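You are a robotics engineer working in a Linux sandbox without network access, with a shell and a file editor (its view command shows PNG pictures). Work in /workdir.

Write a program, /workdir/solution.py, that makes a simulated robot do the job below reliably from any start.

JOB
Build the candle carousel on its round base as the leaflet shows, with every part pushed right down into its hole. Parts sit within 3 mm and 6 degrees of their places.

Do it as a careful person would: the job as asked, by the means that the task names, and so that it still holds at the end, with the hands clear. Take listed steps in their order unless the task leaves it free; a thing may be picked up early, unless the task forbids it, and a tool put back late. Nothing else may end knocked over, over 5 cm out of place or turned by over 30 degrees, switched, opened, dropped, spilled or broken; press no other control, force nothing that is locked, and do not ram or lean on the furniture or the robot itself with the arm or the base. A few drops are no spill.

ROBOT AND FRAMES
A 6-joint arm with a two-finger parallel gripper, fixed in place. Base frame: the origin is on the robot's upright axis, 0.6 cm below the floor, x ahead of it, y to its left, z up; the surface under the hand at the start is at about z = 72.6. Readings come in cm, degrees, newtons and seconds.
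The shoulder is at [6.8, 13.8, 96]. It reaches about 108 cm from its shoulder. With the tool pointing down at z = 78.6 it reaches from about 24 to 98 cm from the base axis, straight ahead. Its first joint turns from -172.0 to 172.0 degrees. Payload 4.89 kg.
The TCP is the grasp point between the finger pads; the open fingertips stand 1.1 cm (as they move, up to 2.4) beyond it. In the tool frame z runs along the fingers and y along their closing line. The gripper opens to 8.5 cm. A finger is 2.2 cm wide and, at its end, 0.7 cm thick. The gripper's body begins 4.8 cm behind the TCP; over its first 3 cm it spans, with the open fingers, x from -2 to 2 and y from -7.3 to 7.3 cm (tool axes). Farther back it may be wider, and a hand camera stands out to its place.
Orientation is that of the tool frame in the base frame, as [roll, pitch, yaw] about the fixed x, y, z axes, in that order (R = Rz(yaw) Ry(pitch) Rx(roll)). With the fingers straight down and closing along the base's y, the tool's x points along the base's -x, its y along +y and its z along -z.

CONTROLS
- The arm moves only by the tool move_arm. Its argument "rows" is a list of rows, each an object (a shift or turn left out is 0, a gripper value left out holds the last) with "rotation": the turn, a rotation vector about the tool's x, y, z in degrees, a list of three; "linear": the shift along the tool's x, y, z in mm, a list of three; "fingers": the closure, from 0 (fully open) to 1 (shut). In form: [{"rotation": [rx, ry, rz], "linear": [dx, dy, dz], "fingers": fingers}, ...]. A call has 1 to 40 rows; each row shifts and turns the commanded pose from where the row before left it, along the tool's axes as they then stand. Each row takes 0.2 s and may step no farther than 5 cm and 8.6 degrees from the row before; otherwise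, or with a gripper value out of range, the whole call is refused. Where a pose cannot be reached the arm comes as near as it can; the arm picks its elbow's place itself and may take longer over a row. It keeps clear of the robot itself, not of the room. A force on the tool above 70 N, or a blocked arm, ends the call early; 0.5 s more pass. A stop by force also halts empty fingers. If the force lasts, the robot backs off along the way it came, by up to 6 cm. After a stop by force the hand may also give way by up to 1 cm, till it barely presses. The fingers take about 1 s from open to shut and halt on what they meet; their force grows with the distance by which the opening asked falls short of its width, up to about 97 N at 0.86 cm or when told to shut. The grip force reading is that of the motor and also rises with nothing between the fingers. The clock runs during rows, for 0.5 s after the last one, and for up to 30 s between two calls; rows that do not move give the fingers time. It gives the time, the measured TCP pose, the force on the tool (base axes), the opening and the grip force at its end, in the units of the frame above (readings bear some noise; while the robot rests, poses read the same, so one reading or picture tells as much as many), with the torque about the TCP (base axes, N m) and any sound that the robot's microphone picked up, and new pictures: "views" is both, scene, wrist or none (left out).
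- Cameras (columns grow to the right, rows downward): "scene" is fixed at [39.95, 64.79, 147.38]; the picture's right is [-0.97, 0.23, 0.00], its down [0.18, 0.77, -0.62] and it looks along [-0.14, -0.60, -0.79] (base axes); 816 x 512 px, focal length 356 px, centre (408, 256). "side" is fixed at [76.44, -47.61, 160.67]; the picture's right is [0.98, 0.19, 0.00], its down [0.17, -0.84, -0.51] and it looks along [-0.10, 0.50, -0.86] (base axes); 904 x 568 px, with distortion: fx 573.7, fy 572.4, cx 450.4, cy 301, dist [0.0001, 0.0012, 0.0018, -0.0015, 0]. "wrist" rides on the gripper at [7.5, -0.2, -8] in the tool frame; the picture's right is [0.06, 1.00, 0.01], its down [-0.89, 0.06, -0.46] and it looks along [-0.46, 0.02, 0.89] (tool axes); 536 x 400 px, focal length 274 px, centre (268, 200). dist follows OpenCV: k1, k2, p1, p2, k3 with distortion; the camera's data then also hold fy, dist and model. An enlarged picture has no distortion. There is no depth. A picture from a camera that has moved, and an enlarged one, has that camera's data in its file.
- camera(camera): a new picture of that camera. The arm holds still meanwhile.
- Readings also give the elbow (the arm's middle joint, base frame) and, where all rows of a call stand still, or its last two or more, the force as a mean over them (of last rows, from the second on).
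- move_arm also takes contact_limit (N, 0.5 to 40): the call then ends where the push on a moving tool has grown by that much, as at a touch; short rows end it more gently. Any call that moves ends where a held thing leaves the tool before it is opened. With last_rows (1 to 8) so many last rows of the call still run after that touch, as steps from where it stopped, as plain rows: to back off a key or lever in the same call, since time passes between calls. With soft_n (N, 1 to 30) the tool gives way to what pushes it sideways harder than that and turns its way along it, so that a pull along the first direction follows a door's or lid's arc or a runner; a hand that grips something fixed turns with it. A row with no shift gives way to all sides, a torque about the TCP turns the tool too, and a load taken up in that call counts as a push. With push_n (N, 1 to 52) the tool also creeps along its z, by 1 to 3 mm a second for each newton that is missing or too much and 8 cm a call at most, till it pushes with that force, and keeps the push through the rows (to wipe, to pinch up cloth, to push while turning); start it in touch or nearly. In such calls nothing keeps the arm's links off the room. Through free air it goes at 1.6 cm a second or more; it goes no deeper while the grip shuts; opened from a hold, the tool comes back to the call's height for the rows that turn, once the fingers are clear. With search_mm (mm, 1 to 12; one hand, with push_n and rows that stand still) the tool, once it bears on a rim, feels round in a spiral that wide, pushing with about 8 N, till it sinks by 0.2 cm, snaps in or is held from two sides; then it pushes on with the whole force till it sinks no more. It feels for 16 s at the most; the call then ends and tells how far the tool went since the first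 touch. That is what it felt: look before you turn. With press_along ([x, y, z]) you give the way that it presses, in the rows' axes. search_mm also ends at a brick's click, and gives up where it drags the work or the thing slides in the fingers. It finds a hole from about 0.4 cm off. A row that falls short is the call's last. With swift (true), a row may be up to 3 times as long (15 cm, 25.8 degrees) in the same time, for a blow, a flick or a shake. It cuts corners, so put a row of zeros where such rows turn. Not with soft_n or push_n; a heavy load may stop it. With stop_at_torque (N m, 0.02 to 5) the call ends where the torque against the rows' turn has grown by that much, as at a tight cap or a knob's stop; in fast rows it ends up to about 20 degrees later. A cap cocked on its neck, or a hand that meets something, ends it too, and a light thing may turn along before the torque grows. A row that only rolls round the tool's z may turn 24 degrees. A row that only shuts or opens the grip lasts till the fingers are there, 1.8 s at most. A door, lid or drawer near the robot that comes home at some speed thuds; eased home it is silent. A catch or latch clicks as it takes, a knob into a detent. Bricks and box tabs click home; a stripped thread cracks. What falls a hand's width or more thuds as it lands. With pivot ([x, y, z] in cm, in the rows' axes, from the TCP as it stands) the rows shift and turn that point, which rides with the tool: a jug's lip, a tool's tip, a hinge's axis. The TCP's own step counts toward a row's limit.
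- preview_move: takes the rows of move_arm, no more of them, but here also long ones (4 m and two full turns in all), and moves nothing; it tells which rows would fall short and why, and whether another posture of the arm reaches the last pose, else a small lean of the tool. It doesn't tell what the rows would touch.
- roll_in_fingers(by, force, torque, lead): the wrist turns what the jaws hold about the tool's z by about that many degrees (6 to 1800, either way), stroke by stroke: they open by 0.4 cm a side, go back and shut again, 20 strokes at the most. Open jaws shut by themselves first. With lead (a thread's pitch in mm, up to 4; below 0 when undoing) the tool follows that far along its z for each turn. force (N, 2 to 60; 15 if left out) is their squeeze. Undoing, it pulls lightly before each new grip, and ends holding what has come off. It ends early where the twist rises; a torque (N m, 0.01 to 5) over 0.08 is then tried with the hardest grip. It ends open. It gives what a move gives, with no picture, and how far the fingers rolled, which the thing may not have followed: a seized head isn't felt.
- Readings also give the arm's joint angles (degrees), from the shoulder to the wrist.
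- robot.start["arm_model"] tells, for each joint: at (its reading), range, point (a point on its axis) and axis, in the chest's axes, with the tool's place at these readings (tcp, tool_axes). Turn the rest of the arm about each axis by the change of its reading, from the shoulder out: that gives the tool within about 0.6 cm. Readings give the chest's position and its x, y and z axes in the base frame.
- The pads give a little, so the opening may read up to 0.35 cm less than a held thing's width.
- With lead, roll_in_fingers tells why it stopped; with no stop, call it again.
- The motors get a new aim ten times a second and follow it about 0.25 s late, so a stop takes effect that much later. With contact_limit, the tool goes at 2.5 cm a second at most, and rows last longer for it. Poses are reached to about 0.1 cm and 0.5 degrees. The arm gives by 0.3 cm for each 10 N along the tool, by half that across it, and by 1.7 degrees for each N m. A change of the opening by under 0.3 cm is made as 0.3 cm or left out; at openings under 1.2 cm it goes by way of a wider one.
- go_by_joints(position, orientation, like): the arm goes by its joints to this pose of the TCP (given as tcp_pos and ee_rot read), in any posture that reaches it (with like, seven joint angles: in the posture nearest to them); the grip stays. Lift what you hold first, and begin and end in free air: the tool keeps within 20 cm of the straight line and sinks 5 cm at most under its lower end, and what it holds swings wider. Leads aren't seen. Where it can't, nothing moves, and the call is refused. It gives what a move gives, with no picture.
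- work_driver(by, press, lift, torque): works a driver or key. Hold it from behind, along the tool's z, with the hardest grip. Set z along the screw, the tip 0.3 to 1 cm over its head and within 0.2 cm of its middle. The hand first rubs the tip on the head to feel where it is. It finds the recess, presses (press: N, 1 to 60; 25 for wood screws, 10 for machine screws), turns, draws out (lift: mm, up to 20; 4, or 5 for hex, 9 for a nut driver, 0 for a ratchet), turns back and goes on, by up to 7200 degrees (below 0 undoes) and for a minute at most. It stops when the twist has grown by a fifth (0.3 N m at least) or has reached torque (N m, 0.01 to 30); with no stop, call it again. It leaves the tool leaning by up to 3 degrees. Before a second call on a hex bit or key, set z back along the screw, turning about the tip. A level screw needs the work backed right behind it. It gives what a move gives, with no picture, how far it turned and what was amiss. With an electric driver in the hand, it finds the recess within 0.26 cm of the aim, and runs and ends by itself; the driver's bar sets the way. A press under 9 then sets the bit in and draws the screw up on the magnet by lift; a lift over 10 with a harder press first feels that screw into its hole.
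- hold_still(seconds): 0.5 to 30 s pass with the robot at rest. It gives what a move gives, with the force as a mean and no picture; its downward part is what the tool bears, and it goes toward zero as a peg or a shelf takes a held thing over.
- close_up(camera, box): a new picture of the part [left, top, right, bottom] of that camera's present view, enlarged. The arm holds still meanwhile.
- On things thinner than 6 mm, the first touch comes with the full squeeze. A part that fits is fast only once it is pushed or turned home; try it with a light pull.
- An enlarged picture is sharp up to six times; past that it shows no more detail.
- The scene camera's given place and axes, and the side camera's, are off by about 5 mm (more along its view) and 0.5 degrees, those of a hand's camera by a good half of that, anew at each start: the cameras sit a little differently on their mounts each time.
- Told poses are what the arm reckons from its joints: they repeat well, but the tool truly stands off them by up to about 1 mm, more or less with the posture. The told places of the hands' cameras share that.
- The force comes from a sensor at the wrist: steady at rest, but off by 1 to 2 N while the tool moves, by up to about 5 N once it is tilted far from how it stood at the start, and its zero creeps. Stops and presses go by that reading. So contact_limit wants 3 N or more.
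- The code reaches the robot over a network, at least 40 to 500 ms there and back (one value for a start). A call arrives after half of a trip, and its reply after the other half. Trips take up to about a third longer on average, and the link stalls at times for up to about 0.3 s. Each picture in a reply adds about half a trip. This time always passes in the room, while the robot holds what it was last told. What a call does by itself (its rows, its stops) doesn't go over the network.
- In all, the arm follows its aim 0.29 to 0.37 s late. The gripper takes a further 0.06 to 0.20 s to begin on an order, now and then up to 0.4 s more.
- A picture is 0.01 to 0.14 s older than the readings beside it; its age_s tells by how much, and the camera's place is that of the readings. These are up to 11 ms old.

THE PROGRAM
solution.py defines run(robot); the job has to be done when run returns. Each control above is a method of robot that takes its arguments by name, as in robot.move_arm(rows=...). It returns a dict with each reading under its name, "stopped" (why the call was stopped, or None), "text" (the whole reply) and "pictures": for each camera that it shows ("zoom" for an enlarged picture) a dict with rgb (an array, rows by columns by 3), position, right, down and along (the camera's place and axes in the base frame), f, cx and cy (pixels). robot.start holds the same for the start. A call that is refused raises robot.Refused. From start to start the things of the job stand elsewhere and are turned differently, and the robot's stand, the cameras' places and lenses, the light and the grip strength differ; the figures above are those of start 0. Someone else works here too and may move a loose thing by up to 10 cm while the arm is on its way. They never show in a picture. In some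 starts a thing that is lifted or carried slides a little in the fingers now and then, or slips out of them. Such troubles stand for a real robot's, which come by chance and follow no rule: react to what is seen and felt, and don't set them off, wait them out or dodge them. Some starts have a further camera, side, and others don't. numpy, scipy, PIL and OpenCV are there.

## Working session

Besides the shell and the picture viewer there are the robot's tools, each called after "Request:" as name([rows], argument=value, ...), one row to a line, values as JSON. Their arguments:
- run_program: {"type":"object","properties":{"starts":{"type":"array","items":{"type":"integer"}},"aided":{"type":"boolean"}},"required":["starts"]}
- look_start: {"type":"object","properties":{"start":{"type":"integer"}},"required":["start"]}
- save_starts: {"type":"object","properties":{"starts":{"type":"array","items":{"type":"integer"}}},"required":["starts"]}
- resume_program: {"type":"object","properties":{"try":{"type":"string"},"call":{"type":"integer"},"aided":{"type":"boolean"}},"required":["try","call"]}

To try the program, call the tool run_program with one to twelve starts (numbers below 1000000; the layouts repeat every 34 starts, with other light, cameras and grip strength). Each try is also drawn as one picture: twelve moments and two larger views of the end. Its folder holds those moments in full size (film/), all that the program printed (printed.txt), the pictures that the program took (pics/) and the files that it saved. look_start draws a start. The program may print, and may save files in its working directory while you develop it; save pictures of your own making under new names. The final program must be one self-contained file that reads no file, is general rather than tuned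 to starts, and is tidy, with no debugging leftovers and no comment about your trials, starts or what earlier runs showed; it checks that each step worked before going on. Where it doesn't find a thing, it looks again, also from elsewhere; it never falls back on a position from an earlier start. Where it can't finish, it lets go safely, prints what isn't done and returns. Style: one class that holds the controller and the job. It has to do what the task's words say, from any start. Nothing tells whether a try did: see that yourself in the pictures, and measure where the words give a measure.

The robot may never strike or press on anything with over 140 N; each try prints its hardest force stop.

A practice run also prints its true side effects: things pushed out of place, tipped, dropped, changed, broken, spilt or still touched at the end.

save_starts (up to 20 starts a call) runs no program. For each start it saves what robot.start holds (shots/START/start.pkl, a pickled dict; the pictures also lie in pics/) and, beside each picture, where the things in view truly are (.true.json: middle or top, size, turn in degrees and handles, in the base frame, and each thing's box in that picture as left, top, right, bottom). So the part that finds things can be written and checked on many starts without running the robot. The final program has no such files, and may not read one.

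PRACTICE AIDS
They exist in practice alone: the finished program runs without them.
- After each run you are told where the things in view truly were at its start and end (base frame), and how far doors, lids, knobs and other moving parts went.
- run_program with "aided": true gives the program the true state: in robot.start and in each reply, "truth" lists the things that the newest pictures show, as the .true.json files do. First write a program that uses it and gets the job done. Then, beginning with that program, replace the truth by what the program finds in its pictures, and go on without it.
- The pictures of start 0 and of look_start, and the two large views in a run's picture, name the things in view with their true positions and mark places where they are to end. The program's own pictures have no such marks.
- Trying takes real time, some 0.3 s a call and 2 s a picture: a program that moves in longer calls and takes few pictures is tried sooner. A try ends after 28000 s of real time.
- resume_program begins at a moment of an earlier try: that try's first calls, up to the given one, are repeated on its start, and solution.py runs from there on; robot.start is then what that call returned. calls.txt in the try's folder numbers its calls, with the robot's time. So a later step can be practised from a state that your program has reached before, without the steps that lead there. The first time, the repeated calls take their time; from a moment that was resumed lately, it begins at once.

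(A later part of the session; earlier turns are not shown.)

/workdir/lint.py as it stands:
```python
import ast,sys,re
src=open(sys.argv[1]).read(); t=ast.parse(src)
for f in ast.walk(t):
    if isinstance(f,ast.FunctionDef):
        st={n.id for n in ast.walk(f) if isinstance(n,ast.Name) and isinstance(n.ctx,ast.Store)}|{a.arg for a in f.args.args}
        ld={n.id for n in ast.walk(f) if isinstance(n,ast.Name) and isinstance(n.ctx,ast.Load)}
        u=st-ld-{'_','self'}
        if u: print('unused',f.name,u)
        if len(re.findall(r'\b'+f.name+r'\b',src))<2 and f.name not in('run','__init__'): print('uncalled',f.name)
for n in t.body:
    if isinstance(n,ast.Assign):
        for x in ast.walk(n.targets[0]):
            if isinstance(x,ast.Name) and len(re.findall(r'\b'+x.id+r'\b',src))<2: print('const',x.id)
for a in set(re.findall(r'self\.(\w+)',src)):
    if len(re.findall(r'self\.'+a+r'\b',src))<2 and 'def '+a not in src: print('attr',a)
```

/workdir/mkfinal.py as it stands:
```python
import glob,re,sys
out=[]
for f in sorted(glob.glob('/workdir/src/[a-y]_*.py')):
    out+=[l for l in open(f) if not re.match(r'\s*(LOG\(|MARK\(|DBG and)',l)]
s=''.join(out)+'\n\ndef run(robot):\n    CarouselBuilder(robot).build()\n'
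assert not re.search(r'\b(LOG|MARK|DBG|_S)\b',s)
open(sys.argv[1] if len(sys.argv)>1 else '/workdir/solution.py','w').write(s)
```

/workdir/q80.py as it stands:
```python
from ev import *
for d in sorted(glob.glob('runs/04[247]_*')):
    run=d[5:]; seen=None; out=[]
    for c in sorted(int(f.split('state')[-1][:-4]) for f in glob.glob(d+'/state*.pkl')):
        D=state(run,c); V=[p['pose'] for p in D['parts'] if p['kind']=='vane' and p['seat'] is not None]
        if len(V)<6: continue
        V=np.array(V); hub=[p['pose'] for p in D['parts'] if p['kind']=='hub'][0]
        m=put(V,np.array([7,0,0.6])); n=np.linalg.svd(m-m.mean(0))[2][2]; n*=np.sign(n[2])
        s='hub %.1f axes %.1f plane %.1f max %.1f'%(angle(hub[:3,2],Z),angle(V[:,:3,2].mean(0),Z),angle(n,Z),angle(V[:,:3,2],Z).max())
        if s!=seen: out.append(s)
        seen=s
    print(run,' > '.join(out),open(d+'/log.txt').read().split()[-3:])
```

Request:
run_program(starts=[7018,7019,7021,7022,7024,7025,7026,7027,7028], aided=true)

```text
start 7018: the program ran to its end; ended at 1315 s after 685 calls; force stops 0; side effects: none; picture: runs/051_start7018/film.png
truly, at the start (base frame, cm): carousel turntable middle [92.4, 21.8, 83.0], turned -45.0 degrees; small turned tree middle [48.6, 21.7, 75.3], turned 104.0 degrees; small turned tree middle [43.2, 25.4, 75.3], turned 170.0 degrees; small turned tree middle [57.8, 10.8, 75.3], turned -79.0 degrees; turned pillar middle [94.8, 12.4, 81.0], turned -161.0 degrees; turned pillar middle [99.0, 16.6, 81.0], turned 83.0 degrees; turned pillar middle [98.5, 8.7, 81.0], turned 147.0 degrees; turned pillar middle [102.7, 12.9, 81.0], turned -92.0 degrees; carousel cross middle [83.3, 0.6, 73.7], turned -54.0 degrees; thin candle middle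 [52.1, 29.3, 77.0], turned 64.0 degrees; thin candle middle [56.4, 30.4, 77.0], turned -29.0 degrees; thin candle middle [67.8, 38.7, 77.0], turned 126.0 degrees; thin candle middle [72.7, 43.0, 77.0], turned -25.0 degrees; vane hub middle [70.3, 6.6, 75.2], turned -157.0 degrees; wooden vane middle [44.5, 33.6, 75.3], turned 135.0 degrees; wooden vane middle [48.3, 37.4, 75.3], turned 135.0 degrees
truly, at the end (base frame, cm): carousel turntable middle [73.9, 26.3, 83.5], turned -42.0 degrees; small turned tree middle [71.8, 24.1, 78.3], turned 43.0 degrees; small turned tree middle [73.0, 29.2, 78.3], turned -159.0 degrees; small turned tree middle [76.8, 25.6, 78.3], turned 16.0 degrees; turned pillar middle [73.9, 32.7, 81.1], turned -162.0 degrees; turned pillar middle [67.5, 26.3, 81.1], turned 45.0 degrees; turned pillar middle [80.3, 26.3, 81.1], turned -140.0 degrees; turned pillar middle [73.9, 19.9, 81.0], turned -34.0 degrees; carousel cross middle [73.9, 26.3, 87.5], turned 1.0 degrees; thin candle middle [67.9, 32.3, 78.7], turned -63.0 degrees; thin candle middle [67.9, 20.3, 78.7], turned -91.0 degrees; thin candle middle [79.9, 32.3, 78.7], turned 85.0 degrees; thin candle middle [79.9, 20.3, 78.7], turned -53.0 degrees; vane hub middle [73.9, 26.3, 93.3], turned -163.0 degrees; wooden vane middle [78.2, 22.3, 93.8], turned -43.0 degrees; wooden vane middle [79.5, 28.1, 93.8], turned 17.0 degrees
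The carousel is built.

start 7019: the program ran to its end; ended at 1293 s after 687 calls; force stops 0; side effects: none; picture: runs/051_start7019/film.png
truly, at the start (base frame, cm): carousel turntable middle [81.8, 23.3, 83.1], turned 92.0 degrees; small turned tree middle [37.8, 24.7, 76.2], turned -44.0 degrees; small turned tree middle [54.3, 17.0, 76.2], turned 168.0 degrees; small turned tree middle [46.5, 16.2, 76.2], turned -150.0 degrees; turned pillar middle [84.4, 14.0, 81.2], turned 105.0 degrees; turned pillar middle [88.4, 18.3, 81.2], turned 64.0 degrees; turned pillar middle [88.1, 10.5, 81.2], turned -115.0 degrees; turned pillar middle [92.2, 14.8, 81.2], turned -4.0 degrees; carousel cross middle [71.9, 1.8, 73.8], turned 20.0 degrees; thin candle middle [42.0, 27.3, 77.1], turned -154.0 degrees; thin candle middle [45.6, 31.1, 77.1], turned 18.0 degrees; thin candle middle [54.8, 44.4, 77.1], turned 76.0 degrees; thin candle middle [59.5, 45.7, 77.1], turned 50.0 degrees; vane hub middle [53.1, 10.1, 75.3], turned 41.0 degrees; wooden vane middle [25.4, 39.4, 74.5], turned 135.0 degrees; wooden vane middle [37.4, 37.9, 75.5], turned 137.0 degrees
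truly, at the end (base frame, cm): carousel turntable middle [63.1, 27.4, 83.7], turned 78.0 degrees; small turned tree middle [61.1, 25.2, 78.4], turned 32.0 degrees; small turned tree middle [66.0, 26.8, 78.4], turned -110.0 degrees; small turned tree middle [62.2, 30.3, 78.4], turned -118.0 degrees; turned pillar middle [56.8, 27.3, 81.2], turned 88.0 degrees; turned pillar middle [63.0, 33.9, 81.2], turned 55.0 degrees; turned pillar middle [63.4, 21.0, 81.2], turned 88.0 degrees; turned pillar middle [69.6, 27.6, 81.2], turned 65.0 degrees; carousel cross middle [63.2, 27.5, 87.6], turned 2.0 degrees; thin candle middle [57.0, 33.2, 78.8], turned -114.0 degrees; thin candle middle [69.3, 21.6, 78.8], turned 41.0 degrees; thin candle middle [57.4, 21.3, 78.8], turned -15.0 degrees; thin candle middle [68.9, 33.5, 78.8], turned 29.0 degrees; vane hub middle [63.1, 27.4, 93.4], turned 77.0 degrees; wooden vane middle [57.5, 25.7, 93.9], turned -163.0 degrees; wooden vane middle [64.5, 33.2, 93.9], turned 77.0 degrees
The carousel is built.

start 7021: the program ran to its end; ended at 1458 s after 730 calls; force stops 0; side effects: none; picture: runs/051_start7021/film.png
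truly, at the start (base frame, cm): carousel turntable middle [98.2, 18.6, 75.1], turned -26.0 degrees; small turned tree middle [33.5, 24.9, 75.4], turned -14.0 degrees; small turned tree middle [46.1, 18.2, 76.3], turned 62.0 degrees; small turned tree middle [57.4, 10.6, 75.1], turned 146.0 degrees; turned pillar middle [82.9, 2.7, 81.2], turned 54.0 degrees; turned pillar middle [87.7, 6.2, 81.2], turned -38.0 degrees; turned pillar middle [85.9, -1.5, 81.2], turned -57.0 degrees; turned pillar middle [91.6, -0.1, 81.2], turned 152.0 degrees; carousel cross middle [69.3, -6.2, 73.9], turned 94.0 degrees; thin candle middle [43.0, 25.6, 77.2], turned 34.0 degrees; thin candle middle [50.0, 25.0, 77.2], turned -61.0 degrees; thin candle middle [59.9, 35.3, 77.2], turned 95.0 degrees; thin candle middle [65.2, 36.5, 77.2], turned 131.0 degrees; vane hub middle [59.2, 0.1, 75.4], turned -26.0 degrees; wooden vane middle [36.6, 31.4, 75.5], turned 126.0 degrees; wooden vane middle [41.0, 34.6, 75.5], turned 126.0 degrees
truly, at the end (base frame, cm): carousel turntable middle [64.4, 19.8, 83.7], turned -59.0 degrees; small turned tree middle [61.8, 18.2, 78.5], turned 134.0 degrees; small turned tree middle [67.0, 18.3, 78.5], turned 82.0 degrees; small turned tree middle [64.3, 22.8, 78.5], turned 88.0 degrees; turned pillar middle [65.3, 26.0, 81.2], turned 56.0 degrees; turned pillar middle [70.7, 18.8, 81.2], turned -56.0 degrees; turned pillar middle [63.4, 13.4, 81.2], turned -119.0 degrees; turned pillar middle [58.0, 20.7, 81.2], turned 161.0 degrees; carousel cross middle [64.4, 19.8, 87.6], turned 81.0 degrees; thin candle middle [57.6, 14.8, 78.9], turned -57.0 degrees; thin candle middle [59.4, 26.5, 78.9], turned -24.0 degrees; thin candle middle [69.3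, 13.0, 78.9], turned -42.0 degrees; thin candle middle [71.1, 24.6, 78.9], turned 105.0 degrees; vane hub middle [64.4, 19.8, 93.4], turned -1.0 degrees; wooden vane middle [67.2, 14.6, 94.0], turned -61.0 degrees; wooden vane middle [61.3, 14.7, 94.0], turned -121.0 degrees
The carousel is built.

start 7022: the program ran to its end; ended at 1233 s after 738 calls; force stops 0; side effects: none; picture: runs/051_start7022/film.png
truly, at the start (base frame, cm): carousel turntable middle [73.1, 20.9, 83.9], turned 169.0 degrees; small turned tree middle [29.5, 22.5, 75.8], turned 131.0 degrees; small turned tree middle [47.5, 4.5, 76.7], turned 64.0 degrees; small turned tree middle [43.9, 17.1, 76.7], turned 153.0 degrees; turned pillar middle [75.0, 11.0, 81.9], turned -48.0 degrees; turned pillar middle [79.6, 15.1, 81.9], turned -5.0 degrees; turned pillar middle [78.5, 7.0, 81.9], turned -63.0 degrees; turned pillar middle [83.2, 11.1, 81.9], turned 163.0 degrees; carousel cross middle [61.8, 2.0, 74.2], turned 84.0 degrees; thin candle middle [32.3, 28.6, 77.6], turned -157.0 degrees; thin candle middle [33.6, 32.8, 77.6], turned 23.0 degrees; thin candle middle [48.0, 42.6, 77.6], turned -55.0 degrees; thin candle middle [50.8, 48.3, 77.6], turned 136.0 degrees; vane hub middle [49.4, 9.4, 75.8], turned -68.0 degrees; wooden vane middle [24.2, 36.3, 75.9], turned 132.0 degrees; wooden vane middle [28.4, 40.1, 75.9], turned 132.0 degrees
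truly, at the end (base frame, cm): carousel turntable middle [54.2, 26.8, 84.4], turned -165.0 degrees; small turned tree middle [52.0, 24.6, 79.0], turned -58.0 degrees; small turned tree middle [57.2, 26.0, 79.0], turned -15.0 degrees; small turned tree middle [53.4, 29.8, 79.0], turned 172.0 degrees; turned pillar middle [54.6, 33.4, 81.9], turned 57.0 degrees; turned pillar middle [47.5, 27.3, 81.9], turned -1.0 degrees; turned pillar middle [60.9, 26.4, 81.9], turned -15.0 degrees; turned pillar middle [53.8, 20.2, 81.9], turned -147.0 degrees; carousel cross middle [54.2, 26.9, 88.5], turned 177.0 degrees; thin candle middle [48.4, 33.4, 79.4], turned -117.0 degrees; thin candle middle [47.6, 21.0, 79.4], turned 169.0 degrees; thin candle middle [60.8, 32.6, 79.4], turned 20.0 degrees; thin candle middle [60.0, 20.2, 79.4], turned 123.0 degrees; vane hub middle [54.2, 26.8, 94.6], turned -41.0 degrees; wooden vane middle [48.3, 24.8, 95.1], turned -161.0 degrees; wooden vane middle [53.0, 20.8, 95.1], turned -101.0 degrees
The carousel is built.

start 7024: the program ran to its end; ended at 1355 s after 695 calls; force stops 0; side effects: none; picture: runs/051_start7024/film.png
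truly, at the start (base frame, cm): carousel turntable middle [92.9, 13.9, 82.4], turned 158.0 degrees; small turned tree middle [70.5, 39.9, 75.6], turned 100.0 degrees; small turned tree middle [61.9, 11.7, 75.9], turned -51.0 degrees; small turned tree middle [44.6, 27.7, 75.6], turned 150.0 degrees; turned pillar middle [94.2, 4.4, 80.5], turned 50.0 degrees; turned pillar middle [98.8, 8.0, 80.5], turned 41.0 degrees; turned pillar middle [97.4, 0.3, 80.5], turned -9.0 degrees; turned pillar middle [102.0, 4.0, 80.5], turned -130.0 degrees; carousel cross middle [83.5, -5.0, 73.2], turned -5.0 degrees; thin candle middle [54.2, 23.3, 76.5], turned -59.0 degrees; thin candle middle [58.3, 26.5, 76.5], turned -104.0 degrees; thin candle middle [70.0, 35.9, 76.5], turned -177.0 degrees; thin candle middle [74.0, 39.1, 76.5], turned 117.0 degrees; vane hub middle [57.1, 7.8, 73.9], turned -22.0 degrees; wooden vane middle [40.2, 37.6, 74.0], turned 133.0 degrees; wooden vane middle [51.1, 34.4, 74.9], turned 129.0 degrees
truly, at the end (base frame, cm): carousel turntable middle [75.2, 20.5, 83.0], turned -171.0 degrees; small turned tree middle [72.8, 18.6, 77.8], turned -175.0 degrees; small turned tree middle [74.7, 23.4, 77.8], turned -118.0 degrees; small turned tree middle [77.9, 19.4, 77.7], turned -13.0 degrees; turned pillar middle [75.8, 26.8, 80.5], turned 48.0 degrees; turned pillar middle [81.5, 19.8, 80.5], turned -21.0 degrees; turned pillar middle [74.4, 14.1, 80.5], turned 29.0 degrees; turned pillar middle [68.8, 21.2, 80.5], turned -85.0 degrees; carousel cross middle [75.1, 20.5, 86.9], turned -6.0 degrees; thin candle middle [69.8, 27.1, 78.2], turned 154.0 degrees; thin candle middle [80.4, 13.9, 78.2], turned -70.0 degrees; thin candle middle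 [81.7, 25.8, 78.2], turned 172.0 degrees; thin candle middle [68.5, 15.2, 78.2], turned -111.0 degrees; vane hub middle [75.2, 20.5, 92.7], turned 11.0 degrees; wooden vane middle [69.4, 19.4, 93.1], turned -169.0 degrees; wooden vane middle [79.1, 16.1, 93.3], turned -49.0 degrees
The carousel is built.

start 7025: the program ran to its end; ended at 1524 s after 919 calls; force stops 0; side effects: none; picture: runs/051_start7025/film.png
truly, at the start (base frame, cm): carousel turntable middle [87.4, 12.9, 83.3], turned -129.0 degrees; small turned tree middle [48.9, 12.0, 75.7], turned -112.0 degrees; small turned tree middle [60.5, 6.7, 77.4], turned 5.0 degrees; small turned tree middle [39.7, 25.8, 75.7], turned -72.0 degrees; turned pillar middle [88.3, 3.5, 81.4], turned 178.0 degrees; turned pillar middle [93.0, 6.9, 81.4], turned -67.0 degrees; turned pillar middle [91.3, -0.6, 81.4], turned -53.0 degrees; turned pillar middle [96.0, 2.8, 81.4], turned -134.0 degrees; carousel cross middle [75.3, -4.7, 74.1], turned 171.0 degrees; thin candle middle [49.4, 23.6, 77.4], turned 13.0 degrees; thin candle middle [53.5, 26.7, 77.4], turned -16.0 degrees; thin candle middle [64.7, 32.8, 77.4], turned 98.0 degrees; thin candle middle [69.3, 40.9, 77.4], turned 72.0 degrees; vane hub middle [62.6, 1.7, 75.6], turned -161.0 degrees; wooden vane middle [42.4, 31.5, 75.8], turned 127.0 degrees; wooden vane middle [46.7, 34.7, 75.8], turned 127.0 degrees
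truly, at the end (base frame, cm): carousel turntable middle [69.9, 20.1, 83.8], turned -57.0 degrees; small turned tree middle [72.5, 18.7, 78.6], turned 164.0 degrees; small turned tree middle [69.7, 23.1, 78.6], turned -146.0 degrees; small turned tree middle [67.4, 18.5, 78.6], turned 176.0 degrees; turned pillar middle [76.1, 19.2, 81.4], turned 111.0 degrees; turned pillar middle [70.8, 26.4, 81.4], turned -87.0 degrees; turned pillar middle [68.9, 13.9, 81.4], turned 172.0 degrees; turned pillar middle [63.6, 21.1, 81.4], turned -144.0 degrees; carousel cross middle [69.9, 20.1, 87.7], turned 171.0 degrees; thin candle middle [63.1, 15.1, 79.1], turned -71.0 degrees; thin candle middle [74.8, 13.3, 79.1], turned -21.0 degrees; thin candle middle [76.6, 25.1, 79.1], turned 16.0 degrees; thin candle middle [65.0, 26.9, 79.1], turned -37.0 degrees; vane hub middle [69.9, 20.1, 93.4], turned -57.0 degrees; wooden vane middle [72.5, 25.3, 94.0], turned 63.0 degrees; wooden vane middle [73.1, 15.2, 93.9], turned -57.0 degrees
the hub slipped out of the fingers
the vane slipped out of the fingers
The carousel is built.

start 7026: the program ran to its end; ended at 1587 s after 900 calls; force stops 0; side effects: none; picture: runs/051_start7026/film.png
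truly, at the start (base frame, cm): carousel turntable middle [84.1, 27.8, 82.8], turned -159.0 degrees; small turned tree middle [34.0, 29.3, 75.0], turned -162.0 degrees; small turned tree middle [53.0, 12.5, 75.0], turned 49.0 degrees; small turned tree middle [46.4, 21.4, 75.8], turned -50.0 degrees; turned pillar middle [87.0, 18.4, 80.9], turned 0.0 degrees; turned pillar middle [91.0, 22.9, 80.9], turned -6.0 degrees; turned pillar middle [92.5, 13.2, 80.9], turned -54.0 degrees; turned pillar middle [94.9, 19.4, 80.9], turned 31.0 degrees; carousel cross middle [77.5, 7.3, 73.4], turned -153.0 degrees; thin candle middle [43.4, 30.8, 76.7], turned 118.0 degrees; thin candle middle [46.9, 34.7, 76.7], turned -50.0 degrees; thin candle middle [59.0, 44.5, 76.7], turned 53.0 degrees; thin candle middle [62.0, 48.4, 76.7], turned 138.0 degrees; vane hub middle [64.1, 11.5, 74.9], turned 32.0 degrees; wooden vane middle [34.6, 37.3, 75.1], turned 138.0 degrees; wooden vane middle [30.6, 47.7, 72.7], turned -142.0 degrees
truly, at the end (base frame, cm): carousel turntable middle [64.9, 31.5, 83.4], turned -158.0 degrees; small turned tree middle [63.0, 29.1, 78.0], turned -26.0 degrees; small turned tree middle [67.9, 31.0, 78.0], turned -37.0 degrees; small turned tree middle [63.8, 34.3, 78.0], turned 2.0 degrees; turned pillar middle [64.5, 38.0, 80.9], turned -19.0 degrees; turned pillar middle [71.4, 31.8, 80.9], turned -83.0 degrees; turned pillar middle [58.3, 31.1, 80.9], turned -62.0 degrees; turned pillar middle [65.3, 24.9, 80.9], turned 79.0 degrees; carousel cross middle [64.9, 31.5, 87.4], turned -86.0 degrees; thin candle middle [59.1, 25.0, 78.5], turned -102.0 degrees; thin candle middle [71.4, 25.6, 78.5], turned -10.0 degrees; thin candle middle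 [70.6, 37.9, 78.5], turned -19.0 degrees; thin candle middle [58.4, 37.2, 78.5], turned 155.0 degrees; vane hub middle [64.9, 31.4, 93.4], turned 22.0 degrees; wooden vane middle [60.1, 35.1, 94.0], turned 142.0 degrees; wooden vane middle [59.3, 29.1, 93.9], turned -158.0 degrees
the hub isn't where it was
the vane slipped out of the fingers
The carousel is built.

start 7027: the program ran to its end; ended at 1432 s after 761 calls; force stops 0; side effects: none; picture: runs/051_start7027/film.png
truly, at the start (base frame, cm): carousel turntable middle [79.6, 45.3, 81.8], turned -95.0 degrees; small turned tree middle [37.3, 42.5, 74.9], turned -111.0 degrees; small turned tree middle [40.6, 68.9, 74.9], turned -82.0 degrees; small turned tree middle [46.9, 35.8, 74.9], turned 31.0 degrees; turned pillar middle [82.7, 36.1, 79.9], turned -40.0 degrees; turned pillar middle [86.6, 40.6, 79.9], turned -103.0 degrees; turned pillar middle [86.7, 32.7, 79.9], turned 82.0 degrees; turned pillar middle [90.6, 37.3, 79.9], turned 127.0 degrees; carousel cross middle [73.5, 26.1, 72.5], turned -178.0 degrees; thin candle middle [39.4, 46.9, 75.8], turned -147.0 degrees; thin candle middle [42.8, 50.9, 75.8], turned -109.0 degrees; thin candle middle [52.5, 62.4, 75.8], turned 113.0 degrees; thin candle middle [55.9, 66.4, 75.8], turned 73.0 degrees; vane hub middle [59.2, 27.1, 74.0], turned -91.0 degrees; wooden vane middle [24.7, 53.1, 72.4], turned 10.0 degrees; wooden vane middle [34.1, 57.3, 74.1], turned 140.0 degrees
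truly, at the end (base frame, cm): carousel turntable middle [60.6, 48.3, 82.4], turned -162.0 degrees; small turned tree middle [59.7, 51.2, 77.1], turned 170.0 degrees; small turned tree middle [63.5, 47.7, 77.1], turned 167.0 degrees; small turned tree middle [58.6, 46.1, 77.1], turned 151.0 degrees; turned pillar middle [60.0, 54.7, 79.9], turned -25.0 degrees; turned pillar middle [67.0, 48.9, 79.9], turned -176.0 degrees; turned pillar middle [54.2, 47.8, 79.9], turned 81.0 degrees; turned pillar middle [61.2, 41.9, 79.9], turned -25.0 degrees; carousel cross middle [60.6, 48.3, 86.3], turned -175.0 degrees; thin candle middle [55.2, 41.8, 77.5], turned -12.0 degrees; thin candle middle [67.2, 42.8, 77.5], turned -62.0 degrees; thin candle middle [66.1, 54.9, 77.5], turned 9.0 degrees; thin candle middle [54.1, 53.8, 77.5], turned 68.0 degrees; vane hub middle [60.6, 48.3, 92.2], turned -103.0 degrees; wooden vane middle [59.3, 42.5, 92.8], turned -103.0 degrees; wooden vane middle [61.9, 54.2, 92.6], turned 77.0 degrees
The carousel is built.

start 7028: the program ran to its end; ended at 1655 s after 762 calls; force stops 0; side effects: none; picture: runs/051_start7028/film.png
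truly, at the start (base frame, cm): carousel turntable middle [74.3, 35.7, 82.6], turned -18.0 degrees; small turned tree middle [38.9, 23.7, 75.7], turned 79.0 degrees; small turned tree middle [43.7, 24.9, 76.6], turned 29.0 degrees; small turned tree middle [28.6, 31.2, 75.7], turned -74.0 degrees; turned pillar middle [78.5, 27.0, 80.6], turned -105.0 degrees; turned pillar middle [81.8, 32.0, 80.6], turned 67.0 degrees; turned pillar middle [82.9, 24.2, 80.6], turned 7.0 degrees; turned pillar middle [86.1, 29.2, 80.6], turned 29.0 degrees; carousel cross middle [71.1, 13.7, 73.3], turned 28.0 degrees; thin candle middle [34.6, 32.3, 76.6], turned -102.0 degrees; thin candle middle [37.4, 36.7, 76.6], turned 87.0 degrees; thin candle middle [47.3, 47.5, 76.6], turned -101.0 degrees; thin candle middle [48.3, 53.6, 76.6], turned -66.0 degrees; vane hub middle [49.6, 14.2, 74.4], turned 166.0 degrees; wooden vane middle [16.4, 39.8, 74.1], turned -5.0 degrees; wooden vane middle [28.1, 41.9, 74.9], turned 147.0 degrees
truly, at the end (base frame, cm): carousel turntable middle [55.3, 36.2, 83.1], turned -35.0 degrees; small turned tree middle [54.0, 39.0, 77.9], turned 128.0 degrees; small turned tree middle [58.2, 36.0, 77.9], turned 50.0 degrees; small turned tree middle [53.6, 33.7, 77.9], turned 68.0 degrees; turned pillar middle [49.0, 34.9, 80.6], turned -94.0 degrees; turned pillar middle [53.9, 42.6, 80.6], turned 63.0 degrees; turned pillar middle [56.7, 30.0, 80.6], turned 49.0 degrees; turned pillar middle [61.5, 37.6, 80.6], turned 88.0 degrees; carousel cross middle [55.3, 36.3, 87.0], turned 12.0 degrees; thin candle middle [62.3, 31.7, 78.3], turned -127.0 degrees; thin candle middle [48.2, 40.9, 78.3], turned 143.0 degrees; thin candle middle [59.9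, 43.4, 78.3], turned 135.0 degrees; thin candle middle [50.7, 29.2, 78.3], turned -147.0 degrees; vane hub middle [55.2, 36.3, 92.8], turned -151.0 degrees; wooden vane middle [50.1, 33.4, 93.3], turned -151.0 degrees; wooden vane middle [50.2, 39.3, 93.3], turned 149.0 degrees
The carousel is built.
```

```bash
cd /workdir; for d in runs/051_*; do echo $d $(tail -1 $d/log.txt); done; sed -i "s/04\[247\]_/05[01]_/" q80.py; OMP_NUM_THREADS=1 python3 q80.py; python3 lg.py 051_start7025 051_start7026 | grep -n -A1 "TROUBLE" | cut -c1-400
```

```text
runs/051_start7018 TRUTH tu0 tr0 tr0 tr0 pi0 pi0 pi0 pi0 cr0 ca0 ca0 ca0 ca0 hu0 va3 va3
runs/051_start7019 TRUTH tu0 tr0 tr0 tr0 pi0 pi0 pi0 pi0 cr0 ca0 ca0 ca0 ca1 hu0 va3 va3
runs/051_start7021 TRUTH tu0 tr0 tr0 tr0 pi0 pi0 pi0 pi0 cr0 ca2 ca1 ca2 ca2 hu1 va3 va3
runs/051_start7022 TRUTH tu0 tr0 tr0 tr0 pi0 pi0 pi0 pi0 cr0 ca1 ca1 ca1 ca1 hu1 va4 va4
runs/051_start7024 TRUTH tu0 tr0 tr0 tr0 pi0 pi0 pi0 pi0 cr0 ca1 ca0 ca0 ca0 hu1 va4 va3
runs/051_start7025 TRUTH tu0 tr0 tr0 tr0 pi0 pi0 pi0 pi0 cr0 ca1 ca0 ca0 ca0 hu1 va3 va4
runs/051_start7026 TRUTH tu0 tr0 tr0 tr0 pi0 pi0 pi0 pi0 cr0 ca1 ca1 ca0 ca0 hu1 va3 va3
runs/051_start7027 TRUTH tu0 tr0 tr0 tr0 pi0 pi0 pi0 pi0 cr0 ca0 ca0 ca1 ca1 hu1 va3 va4
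runs/051_start7028 TRUTH tu0 tr0 tr0 tr0 pi0 pi0 pi0 pi0 cr0 ca1 ca0 ca0 ca0 hu0 va4 va4
050_start7005 hub 2.1 axes 2.2 plane 2.2 max 5.5 > hub 0.7 axes 0.5 plane 0.5 max 3.9 ['hu1', 'va4', 'va4']
050_start7006 hub 0.2 axes 0.1 plane 0.1 max 3.4 ['hu0', 'va3', 'va3']
050_start7008 hub 0.5 axes 0.1 plane 0.1 max 3.7 ['hu0', 'va3', 'va3']
050_start7009 hub 0.4 axes 0.1 plane 0.2 max 3.4 ['hu0', 'va3', 'va3']
050_start7011 hub 1.6 axes 1.0 plane 1.2 max 4.4 ['hu1', 'va4', 'va4']
050_start7012 hub 0.3 axes 0.1 plane 0.2 max 3.5 ['hu0', 'va3', 'va3']
050_start7014 hub 2.6 axes 3.0 plane 2.7 max 5.9 > hub 1.6 axes 1.9 plane 1.9 max 5.2 > hub 1.3 axes 1.2 plane 1.2 max 4.2 ['hu1', 'va2', 'va2']
050_start7015 hub 0.9 axes 0.8 plane 0.8 max 4.0 ['hu1', 'va3', 'va4']
050_start7016 hub 0.4 axes 0.1 plane 0.1 max 3.4 ['hu0', 'va3', 'va3']
051_start7018 hub 0.0 axes 0.2 plane 0.1 max 3.4 > hub 0.1 axes 0.2 plane 0.1 max 3.4 ['hu0', 'va3', 'va3']
051_start7019 hub 0.7 axes 0.1 plane 0.1 max 3.3 ['hu0', 'va3', 'va3']
051_start7021 hub 0.6 axes 1.0 plane 0.9 max 4.1 ['hu1', 'va3', 'va3']
051_start7022 hub 1.1 axes 0.8 plane 0.7 max 3.8 ['hu1', 'va4', 'va4']
051_start7024 hub 1.3 axes 1.0 plane 1.0 max 4.1 ['hu1', 'va4', 'va3']
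051_start7025 hub 1.4 axes 1.1 plane 0.8 max 4.2 ['hu1', 'va3', 'va4']
051_start7026 hub 0.7 axes 0.6 plane 0.7 max 3.9 ['hu1', 'va3', 'va3']
051_start7027 hub 1.1 axes 0.8 plane 0.7 max 3.9 ['hu1', 'va3', 'va4']
051_start7028 hub 2.1 axes 2.3 plane 2.4 max 5.5 > hub 1.3 axes 1.6 plane 1.4 max 4.6 > hub 0.3 axes 0.3 plane 0.3 max 3.5 ['hu0', 'va4', 'va4']
17:hub0 c478 #219 t1 $0.5 222 c489 NOTE stopped=stopped in row 6: the held thing left the tool; the commanded pose is now the measured o 223 c490 TROUBLE what=the hub slipped out of the fingers
18-hub0 c490 #244 SORT n13 
--
27:vane5 c783 #336 t31 $4.9 338 c791 NOTE stopped=stopped in row 7: the held thing left the tool; the commanded pose is now the measured o 339 c792 TROUBLE what=the vane slipped out of the fingers
28-vane5 c792 #360 SORT n19 
--
48:hub0 c466 #205 t0 $0.4 206 c470 TROUBLE what=the hub isn't where it was
49-hub0 c470 low:hub0.05 #228 SORT n13 
--
57:vane5 c759 #328 t35 $6.5 331 c770 NOTE stopped=stopped in row 20: the held thing left the tool; the commanded pose is now the measured  332 c771 TROUBLE what=the vane slipped out of the fingers
58-vane5 c771 #353 SORT n19 
```

```bash
cd /workdir && rm -rf /tmp/src_052 && cp -r src /tmp/src_052 && python3 mkfinal.py && python3 lint.py solution.py && awk 'length>120' solution.py | wc -l && python3 -c "import solution; print(solution.run)" && grep -n "open(\|pickle\|truth\|print(" solution.py; grep -n "#" solution.py | grep -v -- "-----"; tail -5 solution.py; md5sum solution.py
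```

```text
0
<function run at 0x7f44947934c0>
2010:                print(trouble)
2027:                print(trouble)
2030:        print("Not done: " + ", ".join(undone) if undone else "The carousel is built.")
288:# For each part: what holds it and where, how deep it goes in, the depth that shows it has entered, and the push (N).
520:    # A load may slide or tip in the fingers, so it is carried higher than it needs to be where that can be done.
1488:            # The cross is held in its inner corners by the edges of the pads, where a hard squeeze would force it out.
1663:                    # The arm gives sideways under the push, and the shaft alone doesn't guide the cross.
1678:            # With one arm down on its pillar already, the push goes to the arm that stands highest.
1850:            # What lies on or by the base goes first, as the growing carousel will shut it in.
        print("Not done: " + ", ".join(undone) if undone else "The carousel is built.")


def run(robot):
    CarouselBuilder(robot).build()
af1e253637b8a8fda2a9d6534e061185  solution.py
```

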